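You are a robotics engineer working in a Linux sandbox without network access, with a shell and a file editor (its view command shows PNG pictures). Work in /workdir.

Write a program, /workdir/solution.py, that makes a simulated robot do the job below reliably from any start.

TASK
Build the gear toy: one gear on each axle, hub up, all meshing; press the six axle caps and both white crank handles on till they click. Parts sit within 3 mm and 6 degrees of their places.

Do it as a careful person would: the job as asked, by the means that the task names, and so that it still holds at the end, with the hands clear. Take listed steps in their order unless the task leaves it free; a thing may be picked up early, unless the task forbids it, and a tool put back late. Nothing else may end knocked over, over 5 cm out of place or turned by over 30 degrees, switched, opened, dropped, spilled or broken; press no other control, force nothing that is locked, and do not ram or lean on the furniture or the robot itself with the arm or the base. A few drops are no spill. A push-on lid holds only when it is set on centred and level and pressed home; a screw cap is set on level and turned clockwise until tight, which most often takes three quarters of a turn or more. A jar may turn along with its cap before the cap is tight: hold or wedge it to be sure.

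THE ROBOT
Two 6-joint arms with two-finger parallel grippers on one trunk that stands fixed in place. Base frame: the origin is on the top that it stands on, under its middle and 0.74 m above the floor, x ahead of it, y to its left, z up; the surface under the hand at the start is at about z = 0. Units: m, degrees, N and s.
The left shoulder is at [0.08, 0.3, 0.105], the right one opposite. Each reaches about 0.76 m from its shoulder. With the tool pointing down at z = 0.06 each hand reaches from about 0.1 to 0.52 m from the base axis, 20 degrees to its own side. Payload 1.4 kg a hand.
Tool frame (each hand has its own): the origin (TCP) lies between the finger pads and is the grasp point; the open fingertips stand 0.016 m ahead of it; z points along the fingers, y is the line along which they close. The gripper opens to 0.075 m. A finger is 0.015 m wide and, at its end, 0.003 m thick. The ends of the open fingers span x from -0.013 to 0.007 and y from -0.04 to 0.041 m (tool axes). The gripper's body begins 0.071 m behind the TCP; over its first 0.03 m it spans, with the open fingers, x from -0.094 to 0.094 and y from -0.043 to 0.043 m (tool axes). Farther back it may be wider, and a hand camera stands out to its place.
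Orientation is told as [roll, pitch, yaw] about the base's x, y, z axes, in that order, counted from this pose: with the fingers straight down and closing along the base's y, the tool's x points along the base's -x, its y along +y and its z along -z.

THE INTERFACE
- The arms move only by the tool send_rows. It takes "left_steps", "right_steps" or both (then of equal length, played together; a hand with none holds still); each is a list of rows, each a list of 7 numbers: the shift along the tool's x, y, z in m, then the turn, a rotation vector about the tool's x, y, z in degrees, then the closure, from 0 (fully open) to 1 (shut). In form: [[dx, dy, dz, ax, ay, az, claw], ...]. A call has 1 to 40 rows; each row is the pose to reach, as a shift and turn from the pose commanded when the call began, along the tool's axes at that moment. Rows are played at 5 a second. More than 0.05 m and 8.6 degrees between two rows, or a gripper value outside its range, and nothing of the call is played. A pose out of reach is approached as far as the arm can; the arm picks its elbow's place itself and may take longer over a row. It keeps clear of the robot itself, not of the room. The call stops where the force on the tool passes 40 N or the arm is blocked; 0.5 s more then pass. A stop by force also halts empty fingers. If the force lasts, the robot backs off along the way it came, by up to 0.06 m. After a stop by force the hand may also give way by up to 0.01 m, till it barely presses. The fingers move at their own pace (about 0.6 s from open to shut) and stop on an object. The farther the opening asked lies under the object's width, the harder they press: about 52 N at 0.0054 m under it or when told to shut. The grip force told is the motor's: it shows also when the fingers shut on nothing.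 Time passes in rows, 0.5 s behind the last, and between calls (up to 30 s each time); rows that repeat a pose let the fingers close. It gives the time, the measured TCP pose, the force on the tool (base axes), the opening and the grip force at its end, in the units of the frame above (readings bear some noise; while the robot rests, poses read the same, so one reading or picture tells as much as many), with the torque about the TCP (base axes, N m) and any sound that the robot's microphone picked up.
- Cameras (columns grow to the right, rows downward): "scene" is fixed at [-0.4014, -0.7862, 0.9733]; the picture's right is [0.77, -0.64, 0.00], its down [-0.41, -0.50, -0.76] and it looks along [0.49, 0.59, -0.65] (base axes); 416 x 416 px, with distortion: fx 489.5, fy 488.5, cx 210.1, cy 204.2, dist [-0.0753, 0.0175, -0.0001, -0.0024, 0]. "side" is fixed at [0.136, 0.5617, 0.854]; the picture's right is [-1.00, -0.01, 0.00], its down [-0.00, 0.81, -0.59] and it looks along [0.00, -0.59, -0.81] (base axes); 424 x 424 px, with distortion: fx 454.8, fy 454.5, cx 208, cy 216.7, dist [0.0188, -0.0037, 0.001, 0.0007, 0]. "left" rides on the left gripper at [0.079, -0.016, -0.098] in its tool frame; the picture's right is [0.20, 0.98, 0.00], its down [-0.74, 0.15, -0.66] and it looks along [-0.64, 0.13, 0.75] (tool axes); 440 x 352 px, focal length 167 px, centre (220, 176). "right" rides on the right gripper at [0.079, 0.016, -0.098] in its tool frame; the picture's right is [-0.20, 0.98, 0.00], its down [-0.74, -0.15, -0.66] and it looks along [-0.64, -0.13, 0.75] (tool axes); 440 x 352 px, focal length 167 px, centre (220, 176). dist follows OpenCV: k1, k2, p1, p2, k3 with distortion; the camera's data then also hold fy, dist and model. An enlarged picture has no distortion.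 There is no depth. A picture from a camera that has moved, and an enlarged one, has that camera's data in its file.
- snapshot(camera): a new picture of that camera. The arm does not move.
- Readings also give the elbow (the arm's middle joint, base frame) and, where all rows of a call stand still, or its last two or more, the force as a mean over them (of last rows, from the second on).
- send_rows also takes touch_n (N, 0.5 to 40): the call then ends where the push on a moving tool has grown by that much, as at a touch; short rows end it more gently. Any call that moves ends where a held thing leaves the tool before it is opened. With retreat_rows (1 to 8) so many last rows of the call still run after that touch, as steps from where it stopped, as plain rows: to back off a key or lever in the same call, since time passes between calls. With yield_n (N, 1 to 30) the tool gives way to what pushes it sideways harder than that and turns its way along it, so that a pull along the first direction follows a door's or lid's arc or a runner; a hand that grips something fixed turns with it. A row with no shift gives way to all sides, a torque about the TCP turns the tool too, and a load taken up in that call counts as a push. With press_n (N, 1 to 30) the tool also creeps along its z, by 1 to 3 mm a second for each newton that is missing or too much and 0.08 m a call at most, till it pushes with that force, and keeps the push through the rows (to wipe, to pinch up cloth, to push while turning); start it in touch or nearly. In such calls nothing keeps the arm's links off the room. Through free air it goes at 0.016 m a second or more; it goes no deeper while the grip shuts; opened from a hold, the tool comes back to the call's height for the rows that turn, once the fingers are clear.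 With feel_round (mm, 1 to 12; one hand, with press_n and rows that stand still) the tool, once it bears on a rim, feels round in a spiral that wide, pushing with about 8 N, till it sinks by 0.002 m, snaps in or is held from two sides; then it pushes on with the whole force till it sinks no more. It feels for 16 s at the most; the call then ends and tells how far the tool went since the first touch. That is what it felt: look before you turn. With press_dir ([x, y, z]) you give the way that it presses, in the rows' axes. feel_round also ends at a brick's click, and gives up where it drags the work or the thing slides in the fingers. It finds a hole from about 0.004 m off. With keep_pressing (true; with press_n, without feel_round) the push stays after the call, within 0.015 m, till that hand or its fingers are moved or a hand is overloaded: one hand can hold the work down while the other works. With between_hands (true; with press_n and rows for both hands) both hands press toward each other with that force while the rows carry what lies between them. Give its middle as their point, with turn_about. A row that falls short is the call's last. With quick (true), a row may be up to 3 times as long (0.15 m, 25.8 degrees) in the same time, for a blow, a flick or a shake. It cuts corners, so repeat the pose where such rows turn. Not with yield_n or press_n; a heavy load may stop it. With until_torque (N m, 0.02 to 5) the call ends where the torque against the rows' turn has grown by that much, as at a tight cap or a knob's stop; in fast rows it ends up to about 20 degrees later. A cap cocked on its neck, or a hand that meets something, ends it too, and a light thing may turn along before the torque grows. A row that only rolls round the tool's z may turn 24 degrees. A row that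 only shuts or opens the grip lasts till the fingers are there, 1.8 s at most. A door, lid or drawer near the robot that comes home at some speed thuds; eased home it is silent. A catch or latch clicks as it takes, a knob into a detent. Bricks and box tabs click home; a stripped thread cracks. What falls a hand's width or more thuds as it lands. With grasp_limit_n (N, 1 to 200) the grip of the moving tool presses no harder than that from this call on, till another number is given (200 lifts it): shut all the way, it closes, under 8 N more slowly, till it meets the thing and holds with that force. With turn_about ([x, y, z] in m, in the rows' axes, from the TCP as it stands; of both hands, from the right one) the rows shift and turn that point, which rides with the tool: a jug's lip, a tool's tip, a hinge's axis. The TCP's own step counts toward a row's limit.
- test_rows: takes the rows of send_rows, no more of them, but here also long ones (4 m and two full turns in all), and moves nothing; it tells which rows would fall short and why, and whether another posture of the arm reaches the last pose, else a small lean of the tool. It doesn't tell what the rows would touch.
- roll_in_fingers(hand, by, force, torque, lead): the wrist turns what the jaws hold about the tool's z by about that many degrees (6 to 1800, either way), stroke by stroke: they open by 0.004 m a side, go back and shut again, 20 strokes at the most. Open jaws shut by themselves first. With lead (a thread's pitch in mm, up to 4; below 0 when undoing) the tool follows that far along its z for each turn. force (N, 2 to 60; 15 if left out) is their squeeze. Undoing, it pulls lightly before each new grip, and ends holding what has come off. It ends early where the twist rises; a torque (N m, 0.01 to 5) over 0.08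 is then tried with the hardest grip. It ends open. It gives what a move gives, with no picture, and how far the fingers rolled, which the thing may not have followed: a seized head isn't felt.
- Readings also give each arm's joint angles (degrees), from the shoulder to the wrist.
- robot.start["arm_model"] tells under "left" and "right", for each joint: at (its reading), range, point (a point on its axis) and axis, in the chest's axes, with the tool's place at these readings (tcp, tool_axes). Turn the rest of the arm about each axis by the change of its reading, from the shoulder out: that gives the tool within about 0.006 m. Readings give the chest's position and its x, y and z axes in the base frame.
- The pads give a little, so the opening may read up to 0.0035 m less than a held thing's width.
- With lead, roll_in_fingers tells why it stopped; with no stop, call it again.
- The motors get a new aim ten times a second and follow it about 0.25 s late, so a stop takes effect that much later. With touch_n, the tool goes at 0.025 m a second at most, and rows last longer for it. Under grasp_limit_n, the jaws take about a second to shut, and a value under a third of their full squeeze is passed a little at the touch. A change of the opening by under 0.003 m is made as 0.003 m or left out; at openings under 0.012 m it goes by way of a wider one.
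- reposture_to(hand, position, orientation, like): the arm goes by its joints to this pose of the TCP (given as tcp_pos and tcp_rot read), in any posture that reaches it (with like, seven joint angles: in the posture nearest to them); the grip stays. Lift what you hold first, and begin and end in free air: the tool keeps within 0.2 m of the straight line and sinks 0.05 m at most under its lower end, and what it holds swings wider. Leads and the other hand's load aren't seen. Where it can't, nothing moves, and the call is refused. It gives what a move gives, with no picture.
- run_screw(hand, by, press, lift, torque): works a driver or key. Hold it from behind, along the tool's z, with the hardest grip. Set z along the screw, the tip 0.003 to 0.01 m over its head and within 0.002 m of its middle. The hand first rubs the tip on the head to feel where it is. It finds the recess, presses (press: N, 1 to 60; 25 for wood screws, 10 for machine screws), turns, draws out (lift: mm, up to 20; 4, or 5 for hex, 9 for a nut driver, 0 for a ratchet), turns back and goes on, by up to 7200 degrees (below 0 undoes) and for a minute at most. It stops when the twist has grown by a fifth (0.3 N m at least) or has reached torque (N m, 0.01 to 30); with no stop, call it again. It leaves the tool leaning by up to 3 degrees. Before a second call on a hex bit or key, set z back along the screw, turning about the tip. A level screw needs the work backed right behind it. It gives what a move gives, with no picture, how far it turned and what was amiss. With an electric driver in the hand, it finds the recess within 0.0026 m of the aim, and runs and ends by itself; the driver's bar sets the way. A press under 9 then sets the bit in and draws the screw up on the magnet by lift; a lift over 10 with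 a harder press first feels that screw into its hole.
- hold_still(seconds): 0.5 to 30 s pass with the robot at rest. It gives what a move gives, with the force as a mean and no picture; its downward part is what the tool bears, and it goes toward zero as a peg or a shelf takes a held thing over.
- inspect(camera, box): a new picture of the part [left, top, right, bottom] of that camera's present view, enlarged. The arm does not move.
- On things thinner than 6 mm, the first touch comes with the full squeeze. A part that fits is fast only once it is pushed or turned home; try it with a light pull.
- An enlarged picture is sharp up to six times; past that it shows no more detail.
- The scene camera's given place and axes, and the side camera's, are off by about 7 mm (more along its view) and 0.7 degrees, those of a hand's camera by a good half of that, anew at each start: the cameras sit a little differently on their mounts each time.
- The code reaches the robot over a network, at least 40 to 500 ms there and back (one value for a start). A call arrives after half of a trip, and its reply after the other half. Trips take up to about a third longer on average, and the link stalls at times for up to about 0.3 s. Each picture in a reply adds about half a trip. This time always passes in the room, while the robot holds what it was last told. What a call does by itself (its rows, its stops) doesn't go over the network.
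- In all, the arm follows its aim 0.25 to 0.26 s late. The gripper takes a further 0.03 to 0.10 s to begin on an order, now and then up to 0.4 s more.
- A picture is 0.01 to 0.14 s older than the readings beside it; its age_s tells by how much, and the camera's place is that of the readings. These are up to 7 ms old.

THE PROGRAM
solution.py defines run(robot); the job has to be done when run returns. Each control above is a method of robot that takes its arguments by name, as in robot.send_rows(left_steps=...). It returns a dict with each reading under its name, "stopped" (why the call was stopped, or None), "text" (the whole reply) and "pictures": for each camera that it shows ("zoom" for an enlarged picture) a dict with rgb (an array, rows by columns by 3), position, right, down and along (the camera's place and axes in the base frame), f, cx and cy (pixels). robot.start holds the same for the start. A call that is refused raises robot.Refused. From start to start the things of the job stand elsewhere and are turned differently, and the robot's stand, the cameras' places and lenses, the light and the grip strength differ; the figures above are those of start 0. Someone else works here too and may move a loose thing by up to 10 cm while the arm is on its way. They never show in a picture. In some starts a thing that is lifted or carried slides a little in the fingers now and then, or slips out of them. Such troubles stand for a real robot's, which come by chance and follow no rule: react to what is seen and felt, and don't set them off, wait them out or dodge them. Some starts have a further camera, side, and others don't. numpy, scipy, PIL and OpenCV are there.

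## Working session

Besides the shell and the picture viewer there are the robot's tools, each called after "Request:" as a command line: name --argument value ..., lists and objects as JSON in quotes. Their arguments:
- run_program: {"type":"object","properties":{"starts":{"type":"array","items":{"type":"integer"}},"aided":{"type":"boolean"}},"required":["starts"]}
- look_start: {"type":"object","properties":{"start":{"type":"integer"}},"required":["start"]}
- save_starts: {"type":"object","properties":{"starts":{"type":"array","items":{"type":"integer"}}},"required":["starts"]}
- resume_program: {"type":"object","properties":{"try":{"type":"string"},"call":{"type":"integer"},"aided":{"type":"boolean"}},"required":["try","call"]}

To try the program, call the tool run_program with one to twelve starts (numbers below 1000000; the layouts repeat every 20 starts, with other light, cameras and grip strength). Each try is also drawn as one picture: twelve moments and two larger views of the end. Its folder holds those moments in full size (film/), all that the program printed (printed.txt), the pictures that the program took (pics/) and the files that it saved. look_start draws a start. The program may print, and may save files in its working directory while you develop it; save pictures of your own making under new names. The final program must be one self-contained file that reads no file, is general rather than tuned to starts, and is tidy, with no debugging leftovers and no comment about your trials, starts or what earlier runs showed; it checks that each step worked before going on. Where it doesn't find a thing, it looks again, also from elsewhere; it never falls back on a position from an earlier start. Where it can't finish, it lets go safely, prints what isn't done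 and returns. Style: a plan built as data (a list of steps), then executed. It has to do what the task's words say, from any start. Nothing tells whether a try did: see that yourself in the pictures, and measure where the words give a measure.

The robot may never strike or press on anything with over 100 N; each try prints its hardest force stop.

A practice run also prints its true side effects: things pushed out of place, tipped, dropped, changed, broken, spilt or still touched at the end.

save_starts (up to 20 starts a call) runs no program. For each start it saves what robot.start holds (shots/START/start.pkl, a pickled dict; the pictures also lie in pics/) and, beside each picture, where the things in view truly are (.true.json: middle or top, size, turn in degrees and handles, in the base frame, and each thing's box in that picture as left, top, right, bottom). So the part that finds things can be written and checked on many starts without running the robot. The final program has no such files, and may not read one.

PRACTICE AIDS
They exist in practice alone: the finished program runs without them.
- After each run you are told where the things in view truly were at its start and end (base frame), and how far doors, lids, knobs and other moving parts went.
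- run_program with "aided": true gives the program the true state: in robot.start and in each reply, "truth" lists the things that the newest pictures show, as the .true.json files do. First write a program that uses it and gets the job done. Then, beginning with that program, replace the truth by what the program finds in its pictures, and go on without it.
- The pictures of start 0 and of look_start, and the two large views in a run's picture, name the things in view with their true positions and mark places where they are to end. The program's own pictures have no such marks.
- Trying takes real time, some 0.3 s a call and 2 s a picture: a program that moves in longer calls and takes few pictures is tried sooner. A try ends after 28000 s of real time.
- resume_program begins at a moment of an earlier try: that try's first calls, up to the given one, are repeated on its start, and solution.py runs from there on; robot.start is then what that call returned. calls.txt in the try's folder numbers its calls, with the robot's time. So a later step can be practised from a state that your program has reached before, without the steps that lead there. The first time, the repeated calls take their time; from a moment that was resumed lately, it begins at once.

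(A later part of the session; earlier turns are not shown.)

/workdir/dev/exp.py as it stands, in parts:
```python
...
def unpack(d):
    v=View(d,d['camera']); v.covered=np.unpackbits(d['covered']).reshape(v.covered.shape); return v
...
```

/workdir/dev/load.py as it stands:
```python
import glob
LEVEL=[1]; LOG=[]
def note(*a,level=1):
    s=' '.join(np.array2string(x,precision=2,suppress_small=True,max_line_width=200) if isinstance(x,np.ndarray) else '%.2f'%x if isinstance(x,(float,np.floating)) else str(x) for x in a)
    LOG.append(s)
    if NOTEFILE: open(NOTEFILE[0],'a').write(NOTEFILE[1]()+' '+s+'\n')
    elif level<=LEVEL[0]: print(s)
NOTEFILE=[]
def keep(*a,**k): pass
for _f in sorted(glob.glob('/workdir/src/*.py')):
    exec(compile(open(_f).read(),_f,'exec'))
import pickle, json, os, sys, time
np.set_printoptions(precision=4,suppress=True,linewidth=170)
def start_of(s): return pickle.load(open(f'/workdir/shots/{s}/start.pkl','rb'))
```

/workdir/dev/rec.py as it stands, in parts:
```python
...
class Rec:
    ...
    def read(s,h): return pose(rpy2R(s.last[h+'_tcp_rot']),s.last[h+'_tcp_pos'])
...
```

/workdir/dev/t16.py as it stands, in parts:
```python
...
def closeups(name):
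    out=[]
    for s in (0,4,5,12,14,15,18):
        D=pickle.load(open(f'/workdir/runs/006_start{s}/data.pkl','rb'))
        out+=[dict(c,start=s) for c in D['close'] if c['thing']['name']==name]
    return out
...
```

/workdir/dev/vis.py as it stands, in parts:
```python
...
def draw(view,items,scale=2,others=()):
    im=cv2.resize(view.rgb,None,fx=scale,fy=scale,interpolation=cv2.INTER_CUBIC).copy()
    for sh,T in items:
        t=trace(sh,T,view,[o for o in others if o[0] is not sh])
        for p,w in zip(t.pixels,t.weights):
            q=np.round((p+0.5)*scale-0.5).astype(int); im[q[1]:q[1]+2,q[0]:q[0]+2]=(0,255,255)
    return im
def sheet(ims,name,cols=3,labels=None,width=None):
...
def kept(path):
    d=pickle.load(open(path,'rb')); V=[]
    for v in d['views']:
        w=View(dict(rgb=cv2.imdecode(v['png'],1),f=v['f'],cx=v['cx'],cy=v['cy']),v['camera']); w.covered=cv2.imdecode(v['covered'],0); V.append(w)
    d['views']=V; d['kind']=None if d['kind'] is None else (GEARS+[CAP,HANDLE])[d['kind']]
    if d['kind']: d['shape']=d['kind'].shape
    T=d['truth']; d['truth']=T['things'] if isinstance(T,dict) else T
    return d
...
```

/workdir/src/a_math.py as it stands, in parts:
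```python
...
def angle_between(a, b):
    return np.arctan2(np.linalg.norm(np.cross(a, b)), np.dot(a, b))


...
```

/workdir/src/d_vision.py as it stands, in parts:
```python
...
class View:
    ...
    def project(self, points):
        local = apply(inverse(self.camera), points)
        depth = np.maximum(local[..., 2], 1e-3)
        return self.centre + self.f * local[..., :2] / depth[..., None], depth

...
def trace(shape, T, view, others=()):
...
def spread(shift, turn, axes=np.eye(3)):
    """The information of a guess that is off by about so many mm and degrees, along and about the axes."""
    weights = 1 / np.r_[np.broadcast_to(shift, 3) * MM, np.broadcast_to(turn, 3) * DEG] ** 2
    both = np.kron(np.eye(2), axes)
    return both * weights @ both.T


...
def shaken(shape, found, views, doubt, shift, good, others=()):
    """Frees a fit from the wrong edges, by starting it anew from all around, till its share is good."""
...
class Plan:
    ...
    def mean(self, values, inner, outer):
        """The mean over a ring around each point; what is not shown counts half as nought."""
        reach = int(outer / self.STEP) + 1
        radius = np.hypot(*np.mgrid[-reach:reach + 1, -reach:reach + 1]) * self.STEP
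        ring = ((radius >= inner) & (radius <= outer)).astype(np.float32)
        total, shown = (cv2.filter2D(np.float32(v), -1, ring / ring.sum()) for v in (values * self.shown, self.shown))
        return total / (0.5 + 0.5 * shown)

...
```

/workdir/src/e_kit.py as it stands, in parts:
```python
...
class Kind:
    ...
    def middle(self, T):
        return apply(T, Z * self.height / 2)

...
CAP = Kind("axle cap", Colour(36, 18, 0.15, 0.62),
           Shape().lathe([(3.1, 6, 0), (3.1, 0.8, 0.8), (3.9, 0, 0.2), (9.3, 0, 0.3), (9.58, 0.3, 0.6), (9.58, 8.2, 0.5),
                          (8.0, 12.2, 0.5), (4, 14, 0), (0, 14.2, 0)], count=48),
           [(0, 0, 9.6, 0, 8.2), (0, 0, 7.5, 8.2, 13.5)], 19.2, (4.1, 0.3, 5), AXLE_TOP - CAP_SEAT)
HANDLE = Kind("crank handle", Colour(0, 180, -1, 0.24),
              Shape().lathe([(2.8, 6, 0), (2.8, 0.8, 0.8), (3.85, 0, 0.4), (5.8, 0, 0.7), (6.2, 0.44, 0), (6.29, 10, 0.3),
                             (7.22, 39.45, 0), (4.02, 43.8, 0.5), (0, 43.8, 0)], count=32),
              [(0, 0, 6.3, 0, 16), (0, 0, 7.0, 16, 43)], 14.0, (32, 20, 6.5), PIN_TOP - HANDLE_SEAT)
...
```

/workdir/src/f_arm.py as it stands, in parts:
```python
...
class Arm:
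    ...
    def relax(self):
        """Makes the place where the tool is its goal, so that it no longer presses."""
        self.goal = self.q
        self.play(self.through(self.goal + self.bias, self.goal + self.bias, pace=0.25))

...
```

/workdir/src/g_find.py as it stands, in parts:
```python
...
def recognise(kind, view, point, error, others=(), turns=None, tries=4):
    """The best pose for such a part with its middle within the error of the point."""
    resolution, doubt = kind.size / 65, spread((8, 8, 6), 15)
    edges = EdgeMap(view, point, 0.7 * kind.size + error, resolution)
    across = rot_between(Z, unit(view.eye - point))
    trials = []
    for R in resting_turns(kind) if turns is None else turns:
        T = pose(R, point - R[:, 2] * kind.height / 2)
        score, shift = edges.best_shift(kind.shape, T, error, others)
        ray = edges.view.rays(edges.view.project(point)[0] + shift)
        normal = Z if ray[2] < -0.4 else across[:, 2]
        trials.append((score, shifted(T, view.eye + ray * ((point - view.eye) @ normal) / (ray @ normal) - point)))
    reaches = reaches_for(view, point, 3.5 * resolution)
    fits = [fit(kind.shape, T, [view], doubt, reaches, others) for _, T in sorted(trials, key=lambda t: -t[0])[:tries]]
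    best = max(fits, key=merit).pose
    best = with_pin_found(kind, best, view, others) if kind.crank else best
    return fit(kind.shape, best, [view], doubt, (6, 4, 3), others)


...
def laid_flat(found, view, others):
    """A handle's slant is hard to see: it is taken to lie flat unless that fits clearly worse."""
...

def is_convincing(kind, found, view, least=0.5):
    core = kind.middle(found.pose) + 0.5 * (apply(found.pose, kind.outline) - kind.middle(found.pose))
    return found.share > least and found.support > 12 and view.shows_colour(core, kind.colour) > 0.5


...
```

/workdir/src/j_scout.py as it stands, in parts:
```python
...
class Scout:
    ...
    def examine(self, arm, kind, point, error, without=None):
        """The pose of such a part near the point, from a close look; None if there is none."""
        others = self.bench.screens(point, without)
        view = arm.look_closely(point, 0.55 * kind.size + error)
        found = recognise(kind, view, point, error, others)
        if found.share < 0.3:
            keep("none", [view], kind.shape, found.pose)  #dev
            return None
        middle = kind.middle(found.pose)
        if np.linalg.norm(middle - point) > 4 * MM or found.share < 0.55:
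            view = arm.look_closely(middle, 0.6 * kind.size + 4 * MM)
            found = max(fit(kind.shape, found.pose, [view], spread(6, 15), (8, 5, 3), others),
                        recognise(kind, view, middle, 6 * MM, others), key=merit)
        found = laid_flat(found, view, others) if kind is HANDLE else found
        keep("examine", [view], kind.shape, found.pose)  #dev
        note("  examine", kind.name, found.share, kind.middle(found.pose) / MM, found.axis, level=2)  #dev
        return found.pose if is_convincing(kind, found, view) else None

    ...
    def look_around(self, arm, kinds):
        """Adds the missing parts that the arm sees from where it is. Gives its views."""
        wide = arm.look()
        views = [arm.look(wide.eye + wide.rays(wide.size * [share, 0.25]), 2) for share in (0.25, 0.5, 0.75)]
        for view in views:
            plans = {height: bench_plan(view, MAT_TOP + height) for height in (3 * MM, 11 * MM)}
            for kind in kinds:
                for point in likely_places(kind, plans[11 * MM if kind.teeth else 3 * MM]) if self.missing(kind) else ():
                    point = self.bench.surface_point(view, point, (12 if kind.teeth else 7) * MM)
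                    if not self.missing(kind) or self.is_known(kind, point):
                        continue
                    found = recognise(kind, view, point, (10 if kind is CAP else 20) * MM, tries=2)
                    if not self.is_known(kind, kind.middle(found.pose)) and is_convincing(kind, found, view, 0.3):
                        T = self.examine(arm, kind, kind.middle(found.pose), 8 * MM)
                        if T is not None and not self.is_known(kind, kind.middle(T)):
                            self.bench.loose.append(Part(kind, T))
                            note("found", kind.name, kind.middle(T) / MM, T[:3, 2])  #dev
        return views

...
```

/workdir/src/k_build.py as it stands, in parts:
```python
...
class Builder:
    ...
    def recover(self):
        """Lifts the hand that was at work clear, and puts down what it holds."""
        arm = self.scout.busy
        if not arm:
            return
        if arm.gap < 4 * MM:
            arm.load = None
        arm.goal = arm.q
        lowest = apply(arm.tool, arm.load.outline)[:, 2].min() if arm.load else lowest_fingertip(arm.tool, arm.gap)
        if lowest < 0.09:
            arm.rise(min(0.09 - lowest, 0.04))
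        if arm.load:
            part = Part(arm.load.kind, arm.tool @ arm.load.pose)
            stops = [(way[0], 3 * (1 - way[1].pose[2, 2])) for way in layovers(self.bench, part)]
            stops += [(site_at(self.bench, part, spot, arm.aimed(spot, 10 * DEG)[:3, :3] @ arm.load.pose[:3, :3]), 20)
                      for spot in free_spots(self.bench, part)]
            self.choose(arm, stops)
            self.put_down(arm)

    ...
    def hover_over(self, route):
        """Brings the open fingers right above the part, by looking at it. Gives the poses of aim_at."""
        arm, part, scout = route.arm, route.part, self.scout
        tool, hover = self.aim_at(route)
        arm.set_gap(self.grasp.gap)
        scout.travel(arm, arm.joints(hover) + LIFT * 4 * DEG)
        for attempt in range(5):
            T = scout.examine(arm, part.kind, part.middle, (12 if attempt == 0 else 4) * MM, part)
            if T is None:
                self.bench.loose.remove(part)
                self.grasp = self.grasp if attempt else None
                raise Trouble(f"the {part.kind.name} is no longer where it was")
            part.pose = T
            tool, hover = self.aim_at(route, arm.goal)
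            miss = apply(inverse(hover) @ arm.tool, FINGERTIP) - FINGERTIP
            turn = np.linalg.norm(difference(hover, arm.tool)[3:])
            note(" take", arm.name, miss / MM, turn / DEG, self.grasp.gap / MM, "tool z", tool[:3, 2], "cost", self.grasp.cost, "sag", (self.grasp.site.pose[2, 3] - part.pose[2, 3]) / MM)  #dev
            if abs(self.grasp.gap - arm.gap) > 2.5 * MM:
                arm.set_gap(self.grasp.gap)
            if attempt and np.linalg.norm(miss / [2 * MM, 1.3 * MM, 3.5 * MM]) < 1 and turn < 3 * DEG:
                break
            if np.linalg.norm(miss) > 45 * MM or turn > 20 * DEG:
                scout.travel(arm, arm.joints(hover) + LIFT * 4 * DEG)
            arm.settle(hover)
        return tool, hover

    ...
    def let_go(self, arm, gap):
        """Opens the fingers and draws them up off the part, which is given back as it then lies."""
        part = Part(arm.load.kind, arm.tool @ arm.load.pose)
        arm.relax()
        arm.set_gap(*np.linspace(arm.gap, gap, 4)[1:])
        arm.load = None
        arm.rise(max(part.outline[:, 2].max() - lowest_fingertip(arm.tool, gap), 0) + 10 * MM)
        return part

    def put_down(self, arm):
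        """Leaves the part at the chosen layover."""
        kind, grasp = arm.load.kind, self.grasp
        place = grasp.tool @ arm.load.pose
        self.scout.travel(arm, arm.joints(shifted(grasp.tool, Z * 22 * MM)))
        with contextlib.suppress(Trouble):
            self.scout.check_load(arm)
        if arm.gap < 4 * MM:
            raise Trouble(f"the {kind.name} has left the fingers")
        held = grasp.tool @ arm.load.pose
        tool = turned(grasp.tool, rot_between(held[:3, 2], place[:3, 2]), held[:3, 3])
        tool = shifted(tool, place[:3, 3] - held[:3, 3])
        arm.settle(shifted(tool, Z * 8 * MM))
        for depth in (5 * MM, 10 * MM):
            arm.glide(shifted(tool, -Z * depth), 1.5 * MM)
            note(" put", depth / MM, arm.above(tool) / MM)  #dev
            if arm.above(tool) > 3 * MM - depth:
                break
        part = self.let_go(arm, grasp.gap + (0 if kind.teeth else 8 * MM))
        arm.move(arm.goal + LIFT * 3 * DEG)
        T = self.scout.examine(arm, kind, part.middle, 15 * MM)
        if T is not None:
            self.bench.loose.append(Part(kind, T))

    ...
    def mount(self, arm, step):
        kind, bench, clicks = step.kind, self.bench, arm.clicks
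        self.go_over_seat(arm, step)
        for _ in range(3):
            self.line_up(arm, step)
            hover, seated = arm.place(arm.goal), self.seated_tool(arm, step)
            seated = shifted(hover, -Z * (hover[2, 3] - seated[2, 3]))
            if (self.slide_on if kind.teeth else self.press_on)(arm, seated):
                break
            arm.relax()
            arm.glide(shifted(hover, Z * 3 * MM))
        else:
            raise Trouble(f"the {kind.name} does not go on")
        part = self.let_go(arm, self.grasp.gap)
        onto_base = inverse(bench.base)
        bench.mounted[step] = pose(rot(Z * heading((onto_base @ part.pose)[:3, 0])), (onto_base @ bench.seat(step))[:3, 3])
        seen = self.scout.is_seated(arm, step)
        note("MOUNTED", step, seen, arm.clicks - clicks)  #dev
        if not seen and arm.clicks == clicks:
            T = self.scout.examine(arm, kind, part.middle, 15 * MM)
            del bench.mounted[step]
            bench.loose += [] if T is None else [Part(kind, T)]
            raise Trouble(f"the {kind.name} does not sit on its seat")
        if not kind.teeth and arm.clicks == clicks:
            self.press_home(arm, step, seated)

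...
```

```bash
cd /workdir && python - <<'E'
def sub(path, old, new):
    s=open(path).read(); assert s.count(old)==1,(path,old[:50]); open(path,'w').write(s.replace(old,new))
p='src/k_build.py'
sub(p,"                self.grasp = self.grasp if attempt else None\n","")
sub(p,'''            T = self.scout.examine(arm, kind, part.middle, 15 * MM)
            del bench.mounted[step]
''','''            del bench.mounted[step]
            T = self.scout.examine(arm, kind, part.middle, 15 * MM)
''')
sub(p,"        arm.goal = arm.q\n        lowest","        arm.relax()\n        lowest")
E
cd dev; cat > t32.py <<'E'
from vis import *
import load
load.LEVEL[0]=0
for f in sorted(glob.glob('/workdir/runs/01[13]_start*/kept/*examine.pkl')):
    d=pickle.load(open(f,'rb'))
    if d['kind']!=7: continue
    d=kept(f); v=d['views'][0]; T=d['T']
    tr=[t for t in (d['truth'] or []) if t['name']=='crank handle']
    if not tr or abs(T[2,2])>.5: continue
    t=min(tr,key=lambda t:np.linalg.norm(np.array(t['centre'])-HANDLE.middle(T)))
    F=fit(HANDLE.shape,T,[v],spread(6,15),(4,3)); G=laid_flat(F,v,())
    print(f[14:-12],'true',t['tilt'],t['centre'][2],'|',load.LOG[-1][7:],'| z %.1f -> %.1f'%(HANDLE.middle(F.pose)[2]/MM,HANDLE.middle(G.pose)[2]/MM), '' if G is not F else 'KEPT')
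E
python t32.py | cut -c1-130 | awk 'NR%2==0 || /KEPT/' | head -70
```

```text
011_start3/kept/0076 true 88 0.015 | 0.38 -2.39 0.15 0.34 -6.97 0.02 | z 10.5 -> 10.5 KEPT
011_start3/kept/0078 true 88 0.015 | 0.38 -1.65 -0.04 0.38 -1.73 0.02 | z 6.4 -> 6.4 KEPT
011_start3/kept/0084 true 88 0.015 | 0.37 -3.06 -0.03 0.37 -3.14 0.02 | z 8.2 -> 8.2 KEPT
011_start3/kept/0086 true 88 0.015 | 0.44 3.90 0.33 0.32 -11.36 0.03 | z 11.8 -> 11.8 KEPT
011_start3/kept/0088 true 88 0.015 | 0.38 -1.89 -0.05 0.38 -2.09 0.02 | z 4.2 -> 4.2 KEPT
011_start3/kept/0100 true 89 0.016 | 0.92 64.28 0.02 0.92 64.28 0.02 | z 14.7 -> 15.0 
011_start6/kept/0079 true 89 0.007 | 0.24 -19.94 0.25 0.20 -27.68 0.03 | z 9.1 -> 9.1 KEPT
011_start6/kept/0090 true 89 0.007 | 0.36 -4.84 0.22 0.31 -13.04 0.03 | z 6.1 -> 6.1 KEPT
011_start7/kept/0071 true 89 0.007 | 0.35 -5.02 0.19 0.32 -9.09 0.02 | z -0.2 -> -0.2 KEPT
011_start7/kept/0075 true 89 0.007 | 0.36 -4.14 0.13 0.32 -10.13 0.02 | z 4.6 -> 4.6 KEPT
011_start7/kept/0077 true 89 0.007 | 0.44 3.41 0.32 0.33 -7.46 0.03 | z 7.6 -> 7.6 KEPT
011_start7/kept/0088 true 89 0.007 | 0.39 -1.01 0.27 0.13 -34.31 0.02 | z 6.8 -> 6.8 KEPT
011_start7/kept/0091 true 88 0.007 | 0.83 38.99 0.03 0.83 38.96 0.03 | z 4.4 -> 4.0 
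013_start1/kept/0070 true 88 0.007 | 0.36 -4.89 0.22 0.32 -9.72 0.02 | z 5.9 -> 5.9 KEPT
013_start1/kept/0078 true 88 0.007 | 0.35 -5.13 0.25 0.32 -9.84 0.03 | z 6.0 -> 6.0 KEPT
013_start1/kept/0093 true 88 0.007 | 0.87 50.34 0.03 0.87 50.31 0.03 | z 4.4 -> 4.2 
013_start1/kept/0095 true 88 0.007 | 0.34 -6.95 0.23 0.31 -11.77 0.03 | z 8.9 -> 8.9 KEPT
013_start1/kept/0101 true 89 0.016 | 0.89 59.01 0.01 0.88 58.52 0.02 | z 14.0 -> 14.6 
013_start1/kept/0359 true 88 0.016 | 0.85 53.66 0.04 0.85 54.07 0.03 | z 17.2 -> 17.1 
013_start1/kept/0447 true 13 0.085 | 0.26 -19.09 -0.08 0.21 -23.47 0.02 | z 57.2 -> 57.2 KEPT
013_start1/kept/0457 true 88 0.007 | 0.78 34.50 -0.02 0.76 32.91 0.02 | z 7.5 -> 7.6 
013_start1/kept/0464 true 88 0.007 | 0.81 38.98 -0.02 0.79 37.75 0.02 | z 7.3 -> 7.6 
013_start1/kept/0517 true 88 0.016 | 0.37 -3.54 -0.05 0.35 -7.57 0.02 | z 25.5 -> 25.5 KEPT
013_start1/kept/0531 true 11 0.075 | 0.36 -4.93 0.04 0.36 -4.43 0.02 | z 13.7 -> 13.7 KEPT
013_start1/kept/0533 true 11 0.075 | 0.35 -6.28 -0.19 0.34 -7.54 0.02 | z 10.0 -> 10.0 KEPT
013_start1/kept/0535 true 11 0.075 | 0.35 -5.82 0.19 0.31 -11.24 0.02 | z 14.5 -> 14.5 KEPT
013_start1/kept/0543 true 11 0.075 | 0.33 -8.05 0.21 0.30 -14.19 0.02 | z 11.8 -> 11.8 KEPT
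013_start1/kept/0545 true 11 0.075 | 0.34 -7.09 0.31 0.13 -36.70 0.03 | z 6.9 -> 6.9 KEPT
013_start1/kept/0553 true 88 0.016 | 0.92 46.33 -0.01 0.90 47.10 0.02 | z 16.0 -> 16.2 
013_start1/kept/0563 true 88 0.016 | 0.88 58.98 0.05 0.86 56.88 0.03 | z 16.7 -> 16.7 
013_start10/kept/0080 true 89 0.007 | 0.78 46.72 0.03 0.77 46.64 0.02 | z 7.5 -> 7.2 
013_start10/kept/0307 true 89 0.016 | 0.85 52.07 0.00 0.84 39.76 0.02 | z 14.0 -> 14.0 KEPT
013_start10/kept/0316 true 89 0.016 | 0.84 55.89 0.03 0.84 55.81 0.03 | z 15.0 -> 15.0 
013_start10/kept/0320 true 89 0.016 | 0.84 60.14 0.03 0.84 59.90 0.02 | z 14.9 -> 14.9 
013_start10/kept/0471 true 89 0.016 | 0.82 44.42 0.02 0.82 43.92 0.02 | z 15.3 -> 15.5 
013_start10/kept/0481 true 89 0.016 | 0.83 55.18 0.03 0.83 54.98 0.03 | z 15.0 -> 14.9 
013_start10/kept/0489 true 89 0.016 | 0.81 57.00 0.03 0.81 56.86 0.03 | z 14.9 -> 14.8 
013_start13/kept/0074 true 88 0.016 | 0.46 4.65 0.12 0.46 4.65 0.02 | z 5.4 -> 5.1 
013_start13/kept/0078 true 88 0.016 | 0.46 4.74 0.01 0.46 4.69 0.02 | z 9.4 -> 9.4 KEPT
013_start13/kept/0088 true 88 0.016 | 0.39 -1.25 0.27 0.33 -9.51 0.03 | z 8.1 -> 8.1 KEPT
013_start13/kept/0090 true 88 0.016 | 0.63 29.67 0.02 0.67 34.36 0.03 | z 15.3 -> 16.2 
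013_start13/kept/0099 true 88 0.016 | 0.39 -0.73 0.13 0.40 0.08 0.02 | z 34.7 -> 35.6 
013_start13/kept/0128 true 88 0.016 | 0.39 -0.73 0.13 0.40 0.08 0.02 | z -2.1 -> -2.1 KEPT
013_start13/kept/0131 true 88 0.016 | 0.40 -0.01 0.24 0.33 -10.19 0.03 | z 11.8 -> 11.8 KEPT
013_start13/kept/0144 true 88 0.016 | 0.40 -0.01 0.24 0.33 -10.19 0.03 | z 21.3 -> 21.3 KEPT
013_start13/kept/0146 true 88 0.016 | 0.40 -0.01 0.24 0.33 -10.19 0.03 | z 19.5 -> 19.5 KEPT
013_start13/kept/0149 true 88 0.016 | 0.40 -0.01 0.24 0.33 -10.19 0.03 | z 23.3 -> 23.3 KEPT
013_start13/kept/0151 true 88 0.016 | 0.40 -0.01 0.24 0.33 -10.19 0.03 | z 16.3 -> 16.3 KEPT
013_start13/kept/0155 true 88 0.016 | 0.42 2.46 0.26 0.39 -0.73 0.03 | z 5.2 -> 5.2 KEPT
013_start13/kept/0163 true 88 0.016 | 0.45 7.13 -0.26 0.43 3.82 0.02 | z 15.9 -> 15.9 KEPT
013_start13/kept/0165 true 88 0.016 | 0.43 4.47 0.25 0.42 2.92 0.03 | z 5.5 -> 5.5 KEPT
013_start13/kept/0167 true 88 0.016 | 0.45 3.77 -0.03 0.38 -1.25 0.02 | z 16.4 -> 16.4 KEPT
013_start13/kept/0188 true 88 0.016 | 0.56 23.59 0.23 0.40 0.71 0.02 | z 3.6 -> 3.6 KEPT
013_start13/kept/0354 true 88 0.016 | 0.87 63.89 0.04 0.82 58.20 0.03 | z 15.6 -> 15.1 
013_start13/kept/0361 true 88 0.016 | 0.57 22.45 0.03 0.77 47.31 0.03 | z 15.3 -> 16.0 
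013_start13/kept/0382 true 89 0.016 | 0.90 45.46 -0.02 0.90 46.18 0.02 | z 15.8 -> 16.1 
013_start13/kept/0390 true 89 0.016 | 0.88 50.31 0.04 0.88 50.53 0.03 | z 15.8 -> 15.8 
013_start3/kept/0073 true 88 0.015 | 0.37 -3.27 0.17 0.33 -8.01 0.02 | z 9.8 -> 9.8 KEPT
013_start3/kept/0075 true 88 0.015 | 0.38 -2.32 -0.05 0.37 -2.74 0.02 | z 3.7 -> 3.7 KEPT
013_start3/kept/0084 true 88 0.015 | 0.39 -1.41 0.00 0.38 -1.58 0.02 | z 11.4 -> 11.4 KEPT
013_start3/kept/0086 true 88 0.015 | 0.34 -8.35 0.29 0.34 -9.35 0.03 | z 6.8 -> 6.8 KEPT
013_start3/kept/0088 true 88 0.015 | 0.37 -2.83 0.01 0.37 -3.06 0.02 | z 11.6 -> 11.6 KEPT
013_start3/kept/0100 true 88 0.015 | 0.38 -2.21 0.24 0.36 -5.06 0.02 | z 0.8 -> 0.8 KEPT
013_start3/kept/0102 true 89 0.016 | 0.92 64.56 0.02 0.92 64.47 0.02 | z 14.7 -> 14.9 
013_start3/kept/0289 true 88 0.016 | 0.88 57.80 0.03 0.88 58.41 0.03 | z 16.1 -> 16.0 
013_start3/kept/0296 true 88 0.016 | 0.86 56.83 0.05 0.83 52.76 0.03 | z 16.9 -> 16.9 
013_start6/kept/0071 true 89 0.007 | 0.38 -2.77 -0.14 0.36 -4.61 0.02 | z 11.3 -> 11.3 KEPT
013_start6/kept/0080 true 89 0.007 | 0.24 -18.83 0.34 0.21 -25.40 0.02 | z 11.9 -> 11.9 KEPT
013_start6/kept/0082 true 89 0.007 | 0.35 -4.93 -0.03 0.34 -5.97 0.02 | z 9.2 -> 9.2 KEPT
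013_start6/kept/0096 true 89 0.007 | 0.81 43.56 0.02 0.80 43.48 0.02 | z 4.4 -> 4.5 
```

```bash
cd /workdir/dev; cat > t33.py <<'E'
from vis import *
import load
load.LEVEL[0]=0
res={}
ims=[];L=[]
for f in sorted(glob.glob('/workdir/runs/01[13]_start*/kept/*examine.pkl')):
    d=kept(f); v=d['views'][0]; T=d['T']; k=d['kind']; nm='toy gear' if k.teeth else k.name
    tr=[t for t in (d['truth'] or []) if t['name']==nm]
    e=min([np.linalg.norm((np.array(t['centre'])-k.middle(T))[:2]) for t in tr]+[1])
    F=fit(k.shape,T,[v],spread(6,15),(3,))
    col=is_convincing(k,F,v,0)
    res.setdefault((nm,bool(e<.012),bool(col)),[]).append(F.share)
    if not k.teeth and col and ((e<.012 and F.share<.7) or (e>=.012 and F.share>.47)):
        ims.append(draw(v,[(k.shape,T)])); L.append('%s %s %.2f e%.0f'%(f.split('/')[3][9:],os.path.basename(f)[:4],F.share,e/MM))
for k in sorted(res): print(k,len(res[k]),np.percentile(res[k],[0,5,25,50,95,100]).round(2))
sheet(ims[:20],'a',5,L,width=320); print(len(ims))
E
python t33.py
```

```text
('axle cap', False, False) 67 [0.09 0.15 0.23 0.33 0.52 0.54]
('axle cap', False, True) 160 [0.17 0.3  0.33 0.37 0.82 0.87]
('axle cap', True, True) 94 [0.23 0.58 0.68 0.75 0.86 0.87]
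('crank handle', False, False) 2 [0.26 0.27 0.29 0.32 0.38 0.38]
('crank handle', False, True) 72 [0.24 0.3  0.36 0.39 0.9  0.92]
('crank handle', True, True) 63 [0.24 0.41 0.79 0.83 0.89 0.9 ]
('toy gear', False, False) 1 [0.83 0.83 0.83 0.83 0.83 0.83]
('toy gear', False, True) 65 [0.46 0.71 0.73 0.76 0.82 0.83]
('toy gear', True, True) 82 [0.64 0.67 0.7  0.73 0.82 0.85]
82
```

View /workdir/view/a.png

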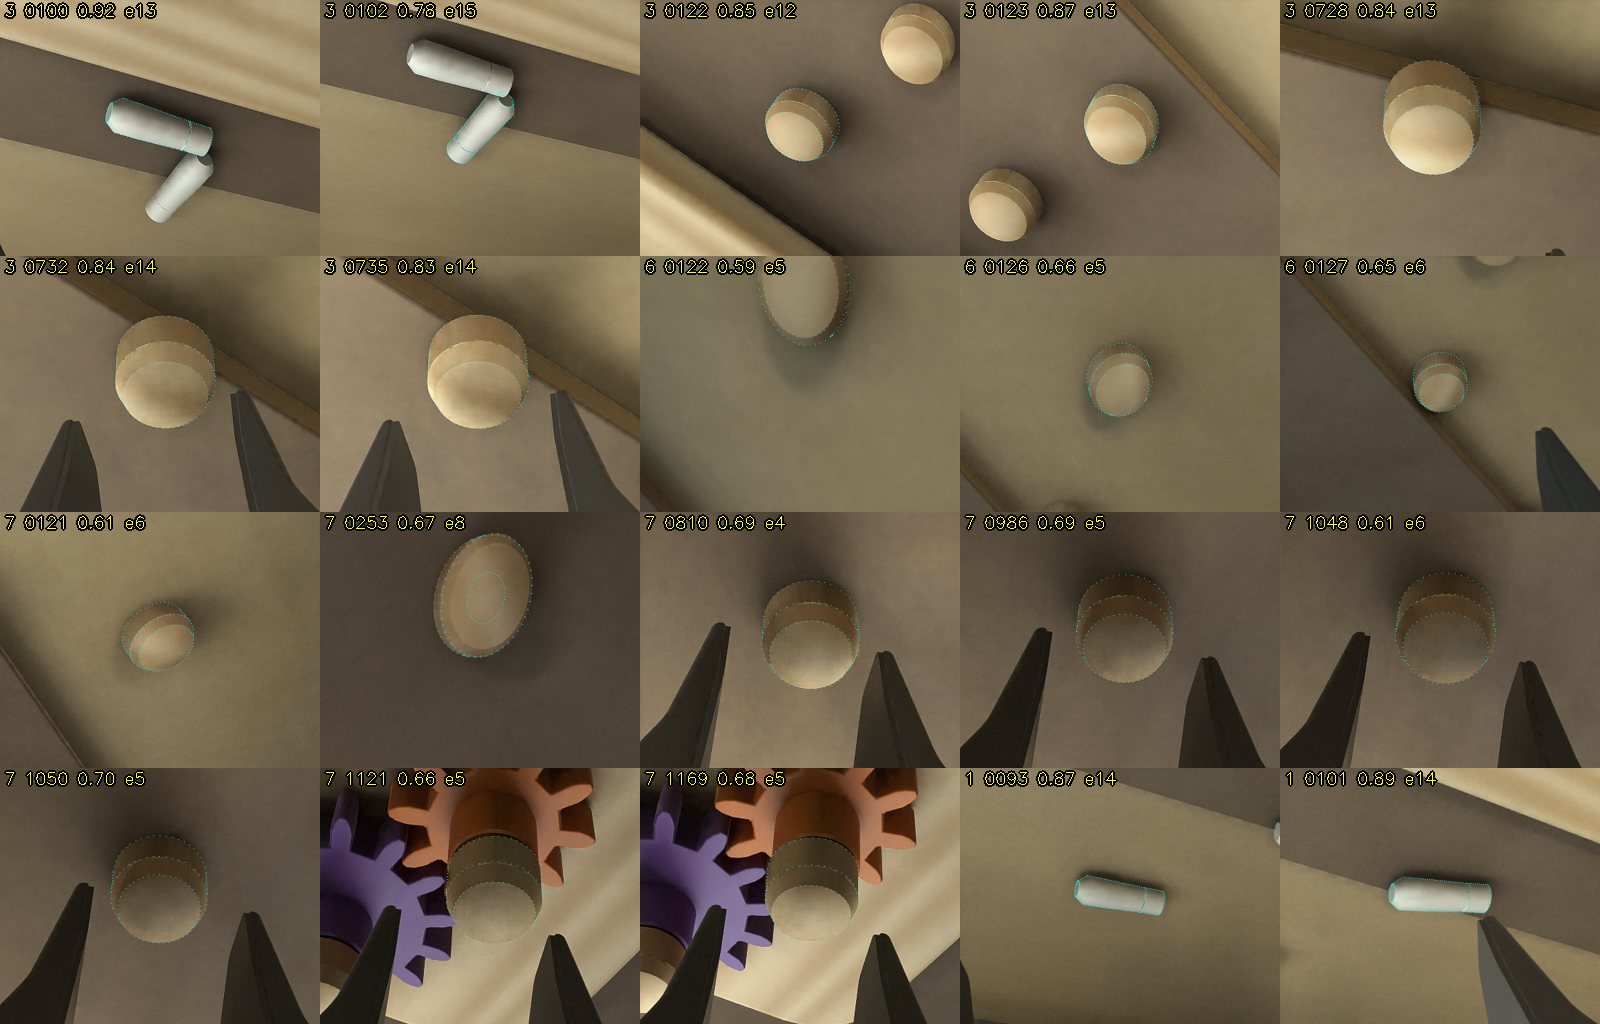

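```bash
cd /workdir/dev; sed -i 's/\.012/.022/g; s/((e<.022 and F.share<.7) or (e>=.022 and F.share>.47))/(.45<F.share<(.72 if k is HANDLE else .6))/' t33.py; python t33.py
```

```text
('axle cap', False, False) 67 [0.09 0.15 0.23 0.33 0.52 0.54]
('axle cap', False, True) 140 [0.17 0.29 0.32 0.36 0.44 0.49]
('axle cap', True, True) 114 [0.23 0.45 0.67 0.75 0.86 0.87]
('crank handle', False, False) 1 [0.38 0.38 0.38 0.38 0.38 0.38]
('crank handle', False, True) 48 [0.24 0.29 0.35 0.37 0.46 0.57]
('crank handle', True, False) 1 [0.26 0.26 0.26 0.26 0.26 0.26]
('crank handle', True, True) 87 [0.24 0.39 0.79 0.83 0.9  0.92]
('toy gear', False, True) 1 [0.46 0.46 0.46 0.46 0.46 0.46]
('toy gear', True, False) 1 [0.83 0.83 0.83 0.83 0.83 0.83]
('toy gear', True, True) 146 [0.64 0.68 0.72 0.75 0.82 0.85]
28
```

View /workdir/view/a.png

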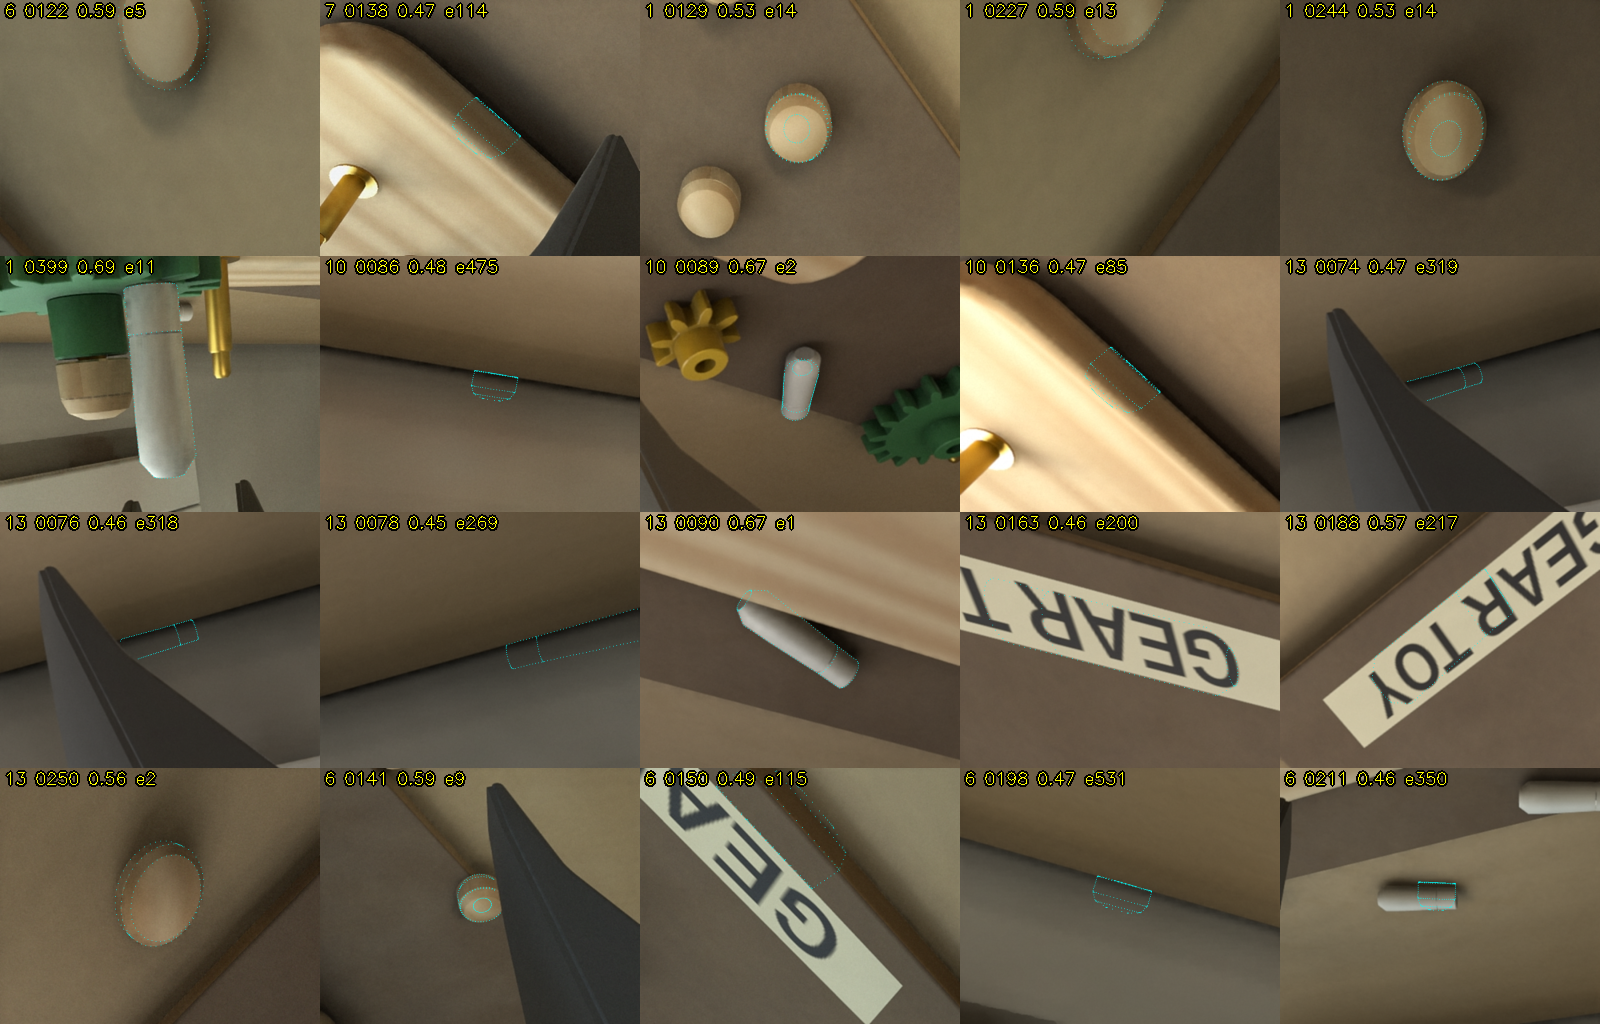

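```bash
cd /workdir && python - <<'E'
def sub(path, old, new):
    s=open(path).read(); assert s.count(old)==1,(path,old[:50]); open(path,'w').write(s.replace(old,new))
sub('src/e_kit.py','[(3.1, 6, 0), (3.1, 0.8, 0.8), (3.9, 0, 0.2), (9.3','[(3.1, 6, 0), (3.1, 0.8, 2.5), (3.9, 0, 0.2), (9.3')
sub('src/g_find.py','''    fits = [fit(kind.shape, T, [view], doubt, reaches, others) for _, T in sorted(trials, key=lambda t: -t[0])[:tries]]
''','''    likeliest = {0, *np.argsort([-score for score, _ in trials])[:tries]}
    fits = [fit(kind.shape, trials[k][1], [view], doubt, reaches, others) for k in likeliest]
''')
sub('src/g_find.py','''def is_convincing(kind, found, view, least=0.5):
''','''def is_convincing(kind, found, view, leniency=0.0):
    least = (0.62 if kind is HANDLE else 0.53) - leniency
''')
sub('src/j_scout.py','is_convincing(kind, found, view, 0.3)','is_convincing(kind, found, view, 0.23)')
sub('src/j_scout.py','''        found = laid_flat(found, view, others) if kind is HANDLE else found
''','''        if found.share > 0.42:
            found = shaken(kind.shape, found, [view], spread(6, 15), 2 * MM, 0.66, others)
        found = laid_flat(found, view, others) if kind is HANDLE else found
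''')
E
cd dev; cat t16.py | cut -c1-220 | head -20; cat > t34.py <<'E'
from t16 import *
from vis import *
import load
load.LEVEL[0]=0
out=[]
for c in closeups('axle cap'):
    t=c['thing']; v=unpack(c['view'])
    if t['tilt']<5 and len(out)>400: continue
    F=recognise(CAP,v,np.array(t['centre']),10*MM)
    tl=angle_between(F.axis,Z)/DEG
    if t['tilt']>5 or abs(tl-t['tilt'])>12: print(c['start'],t['tilt'],round(tl),round(F.share,2),end=' | ')
    out.append(abs(tl-t['tilt'])<12)
print(np.mean(out),len(out))
for f in sorted(glob.glob('/workdir/runs/01[13]_start*/kept/*examine.pkl')):
    d=pickle.load(open(f,'rb'))
    if d['kind']!=6 or d['T'][2,2]>.8: continue
    d=kept(f); v=d['views'][0]; T=d['T']
    tr=[t for t in (d['truth'] or []) if t['name']=='axle cap' and np.linalg.norm((np.array(t['centre'])-CAP.middle(T))[:2])<.022]
    if not tr: continue
    F=recognise(CAP,v,CAP.middle(T),6*MM); print(f[14:-12],tr[0]['tilt'],round(angle_between(T[:3,2],Z)/DEG),round(angle_between(F.axis,Z)/DEG),round(F.share,2))
E
python t34.py
```

```text
from exp import *
from vis import *
def closeups(name):
    out=[]
    for s in (0,4,5,12,14,15,18):
        D=pickle.load(open(f'/workdir/runs/006_start{s}/data.pkl','rb'))
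        out+=[dict(c,start=s) for c in D['close'] if c['thing']['name']==name]
    return out
if __name__=='__main__':
  G=closeups('toy gear'); print(len(G))
  sheet([c['view']['rgb'] for c in G[:12]],'a',4,[(c['start'],c['thing']['size'][0],c['thing']['yaw']) for c in G[:12]])
  C=closeups('axle cap'); H=closeups('crank handle'); print(len(C),len(H))
  C2=[c for c in C if c['thing']['tilt']>20][:10]+C[:2]; 
  sheet([c['view']['rgb'][50:300,90:350] for c in C2]+[c['view']['rgb'] for c in H[:12]],'b',6,[(c['start'],c['thing']['tilt']) for c in C2+H[:12]],width=320)
5 180 178 0.57 | 12 180 178 0.6 | 12 180 178 0.63 | 14 40 39 0.76 | 14 40 40 0.73 | 15 113 112 0.58 | 15 113 112 0.64 | 15 180 177 0.56 | 15 180 180 0.66 | 1.0 49
011_start7/kept/0147 0 109 110 0.32
011_start7/kept/0253 0 179 1 0.85
013_start1/kept/0125 0 180 0 0.84
013_start1/kept/0129 0 157 157 0.53
013_start1/kept/0244 0 165 165 0.53
013_start1/kept/0299 0 179 1 0.56
013_start10/kept/0111 0 180 0 0.78
013_start10/kept/0112 0 179 0 0.8
013_start10/kept/0132 0 179 179 0.61
013_start10/kept/0217 0 110 110 0.29
013_start6/kept/0141 0 171 171 0.51
013_start7/kept/0146 0 110 110 0.32
013_start7/kept/0267 0 166 166 0.47
013_start7/kept/0272 0 166 166 0.46
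```

```bash
cd /workdir/dev; cat > t35.py <<'E'
from t16 import *
from vis import *
ims=[];L=[]
def crop(v,T,plain=False):
    p,dp=v.project(CAP.middle(T)); r=int(14*MM*v.f/dp); s=400/(2*r)
    M=np.array([[s,0,200-s*p[0]],[0,s,200-s*p[1]]]); im=cv2.warpAffine(v.rgb,M,(400,400),flags=cv2.INTER_CUBIC)
    t=trace(CAP.shape,T,v)
    for q in t.pixels: cv2.circle(im,tuple(np.round(M@[*q,1]).astype(int).tolist()),1,(0,255,255),-1)
    return im
for c in closeups('axle cap'):
    t=c['thing']; v=unpack(c['view'])
    if t['tilt']>100:
        F=recognise(CAP,v,np.array(t['centre']),10*MM); ims.append(crop(v,F.pose)); L.append('%d %.2f'%(c['start'],F.share))
for f in ('013_start1/kept/0129','013_start1/kept/0244','013_start1/kept/0299','013_start10/kept/0132','013_start7/kept/0267'):
    d=kept('/workdir/runs/'+f+'_examine.pkl'); v=d['views'][0]; F=recognise(CAP,v,CAP.middle(d['T']),6*MM); ims.append(crop(v,F.pose)); L.append(f[-4:]+' %.2f'%F.share)
sheet(ims,'a',4,L)
E
python t35.py
```

```text
(no output)
```

View /workdir/view/a.png

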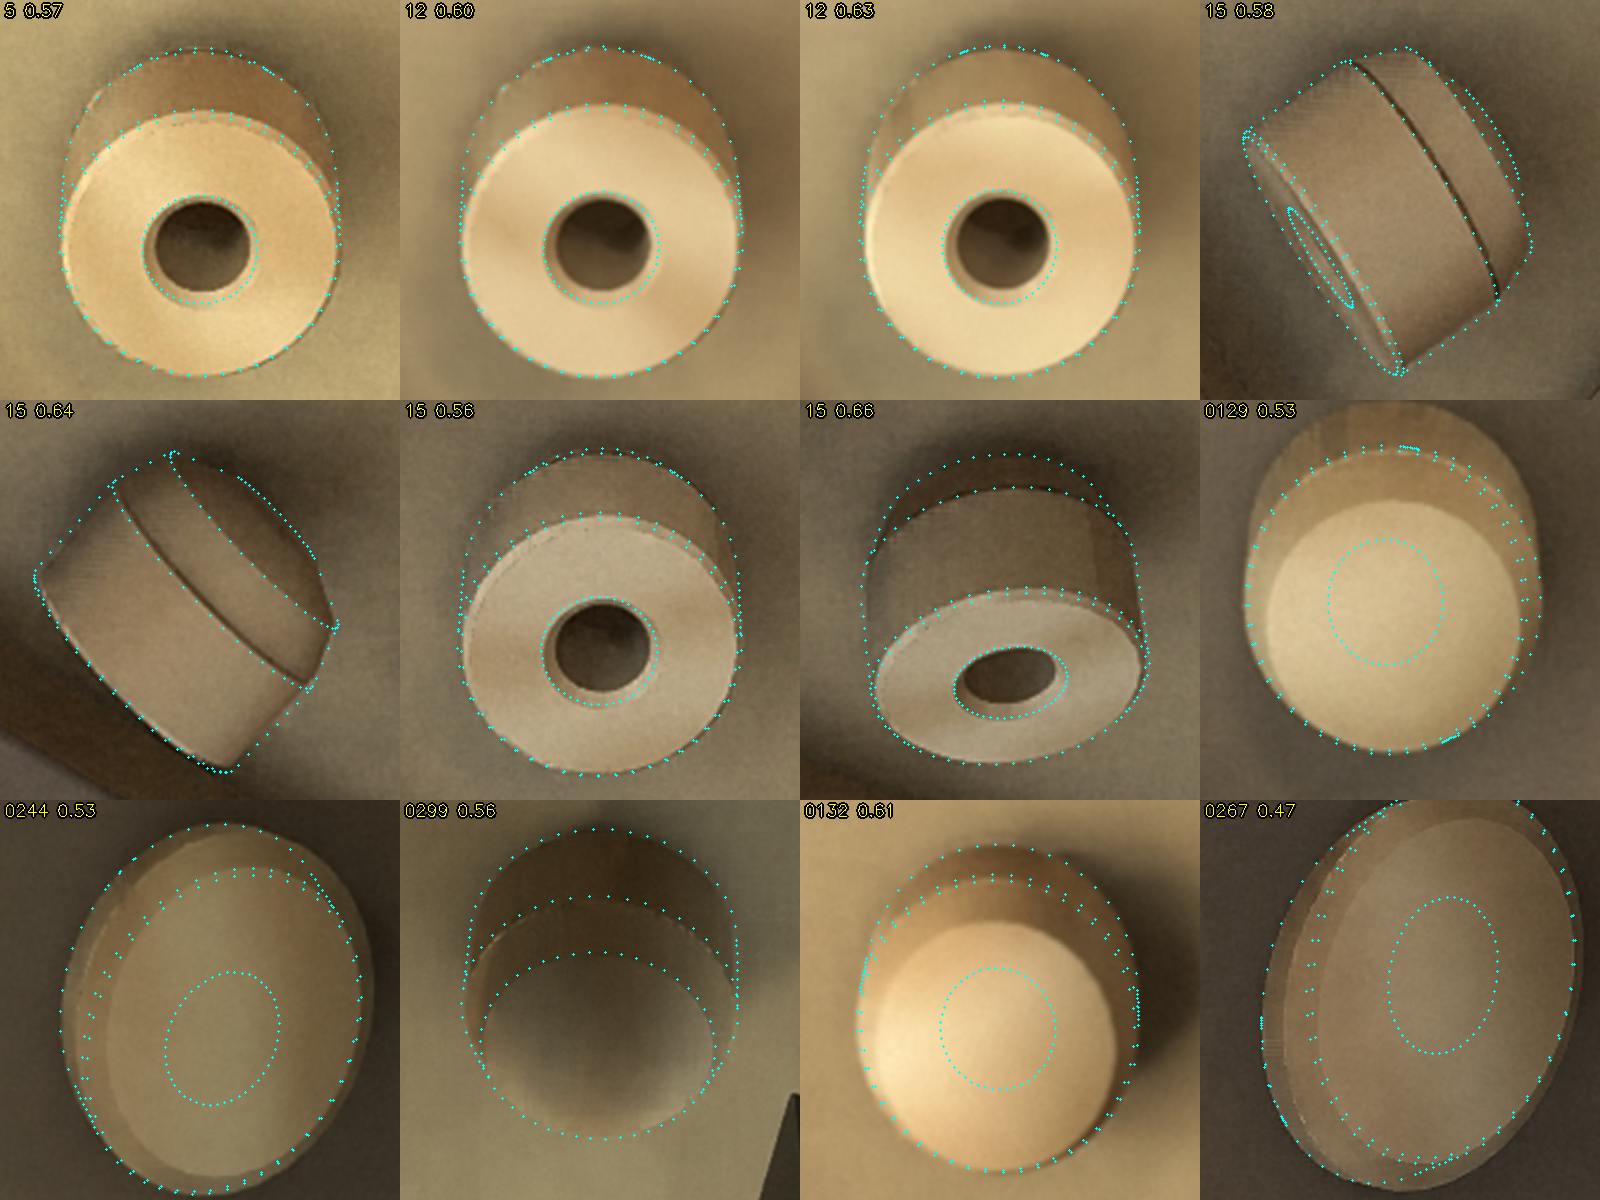

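```bash
cd /workdir && sed -i 's/\[(3.1, 6, 0), (3.1, 0.8, 2.5), (3.9, 0, 0.2), (9.3/[(3.2, 6, 0), (3.2, 0, 2.5), (9.3/' src/e_kit.py && grep -n "3.2, 0, 2.5" src/e_kit.py | cut -c1-60; cd dev; python t34.py
```

```text
86:           Shape().lathe([(3.2, 6, 0), (3.2, 0, 2.5), (9.
5 180 178 0.72 | 12 180 179 0.75 | 12 180 179 0.77 | 14 40 39 0.76 | 14 40 40 0.73 | 15 113 112 0.56 | 15 113 112 0.64 | 15 180 177 0.7 | 15 180 179 0.52 | 1.0 49
011_start7/kept/0147 0 109 110 0.32
011_start7/kept/0253 0 179 1 0.85
013_start1/kept/0125 0 180 0 0.84
013_start1/kept/0129 0 157 22 0.49
013_start1/kept/0244 0 165 16 0.56
013_start1/kept/0299 0 179 1 0.56
013_start10/kept/0111 0 180 0 0.78
013_start10/kept/0112 0 179 0 0.8
013_start10/kept/0132 0 179 1 0.75
013_start10/kept/0217 0 110 110 0.29
013_start6/kept/0141 0 171 96 0.56
013_start7/kept/0146 0 110 109 0.33
013_start7/kept/0267 0 166 15 0.49
013_start7/kept/0272 0 166 16 0.47
```

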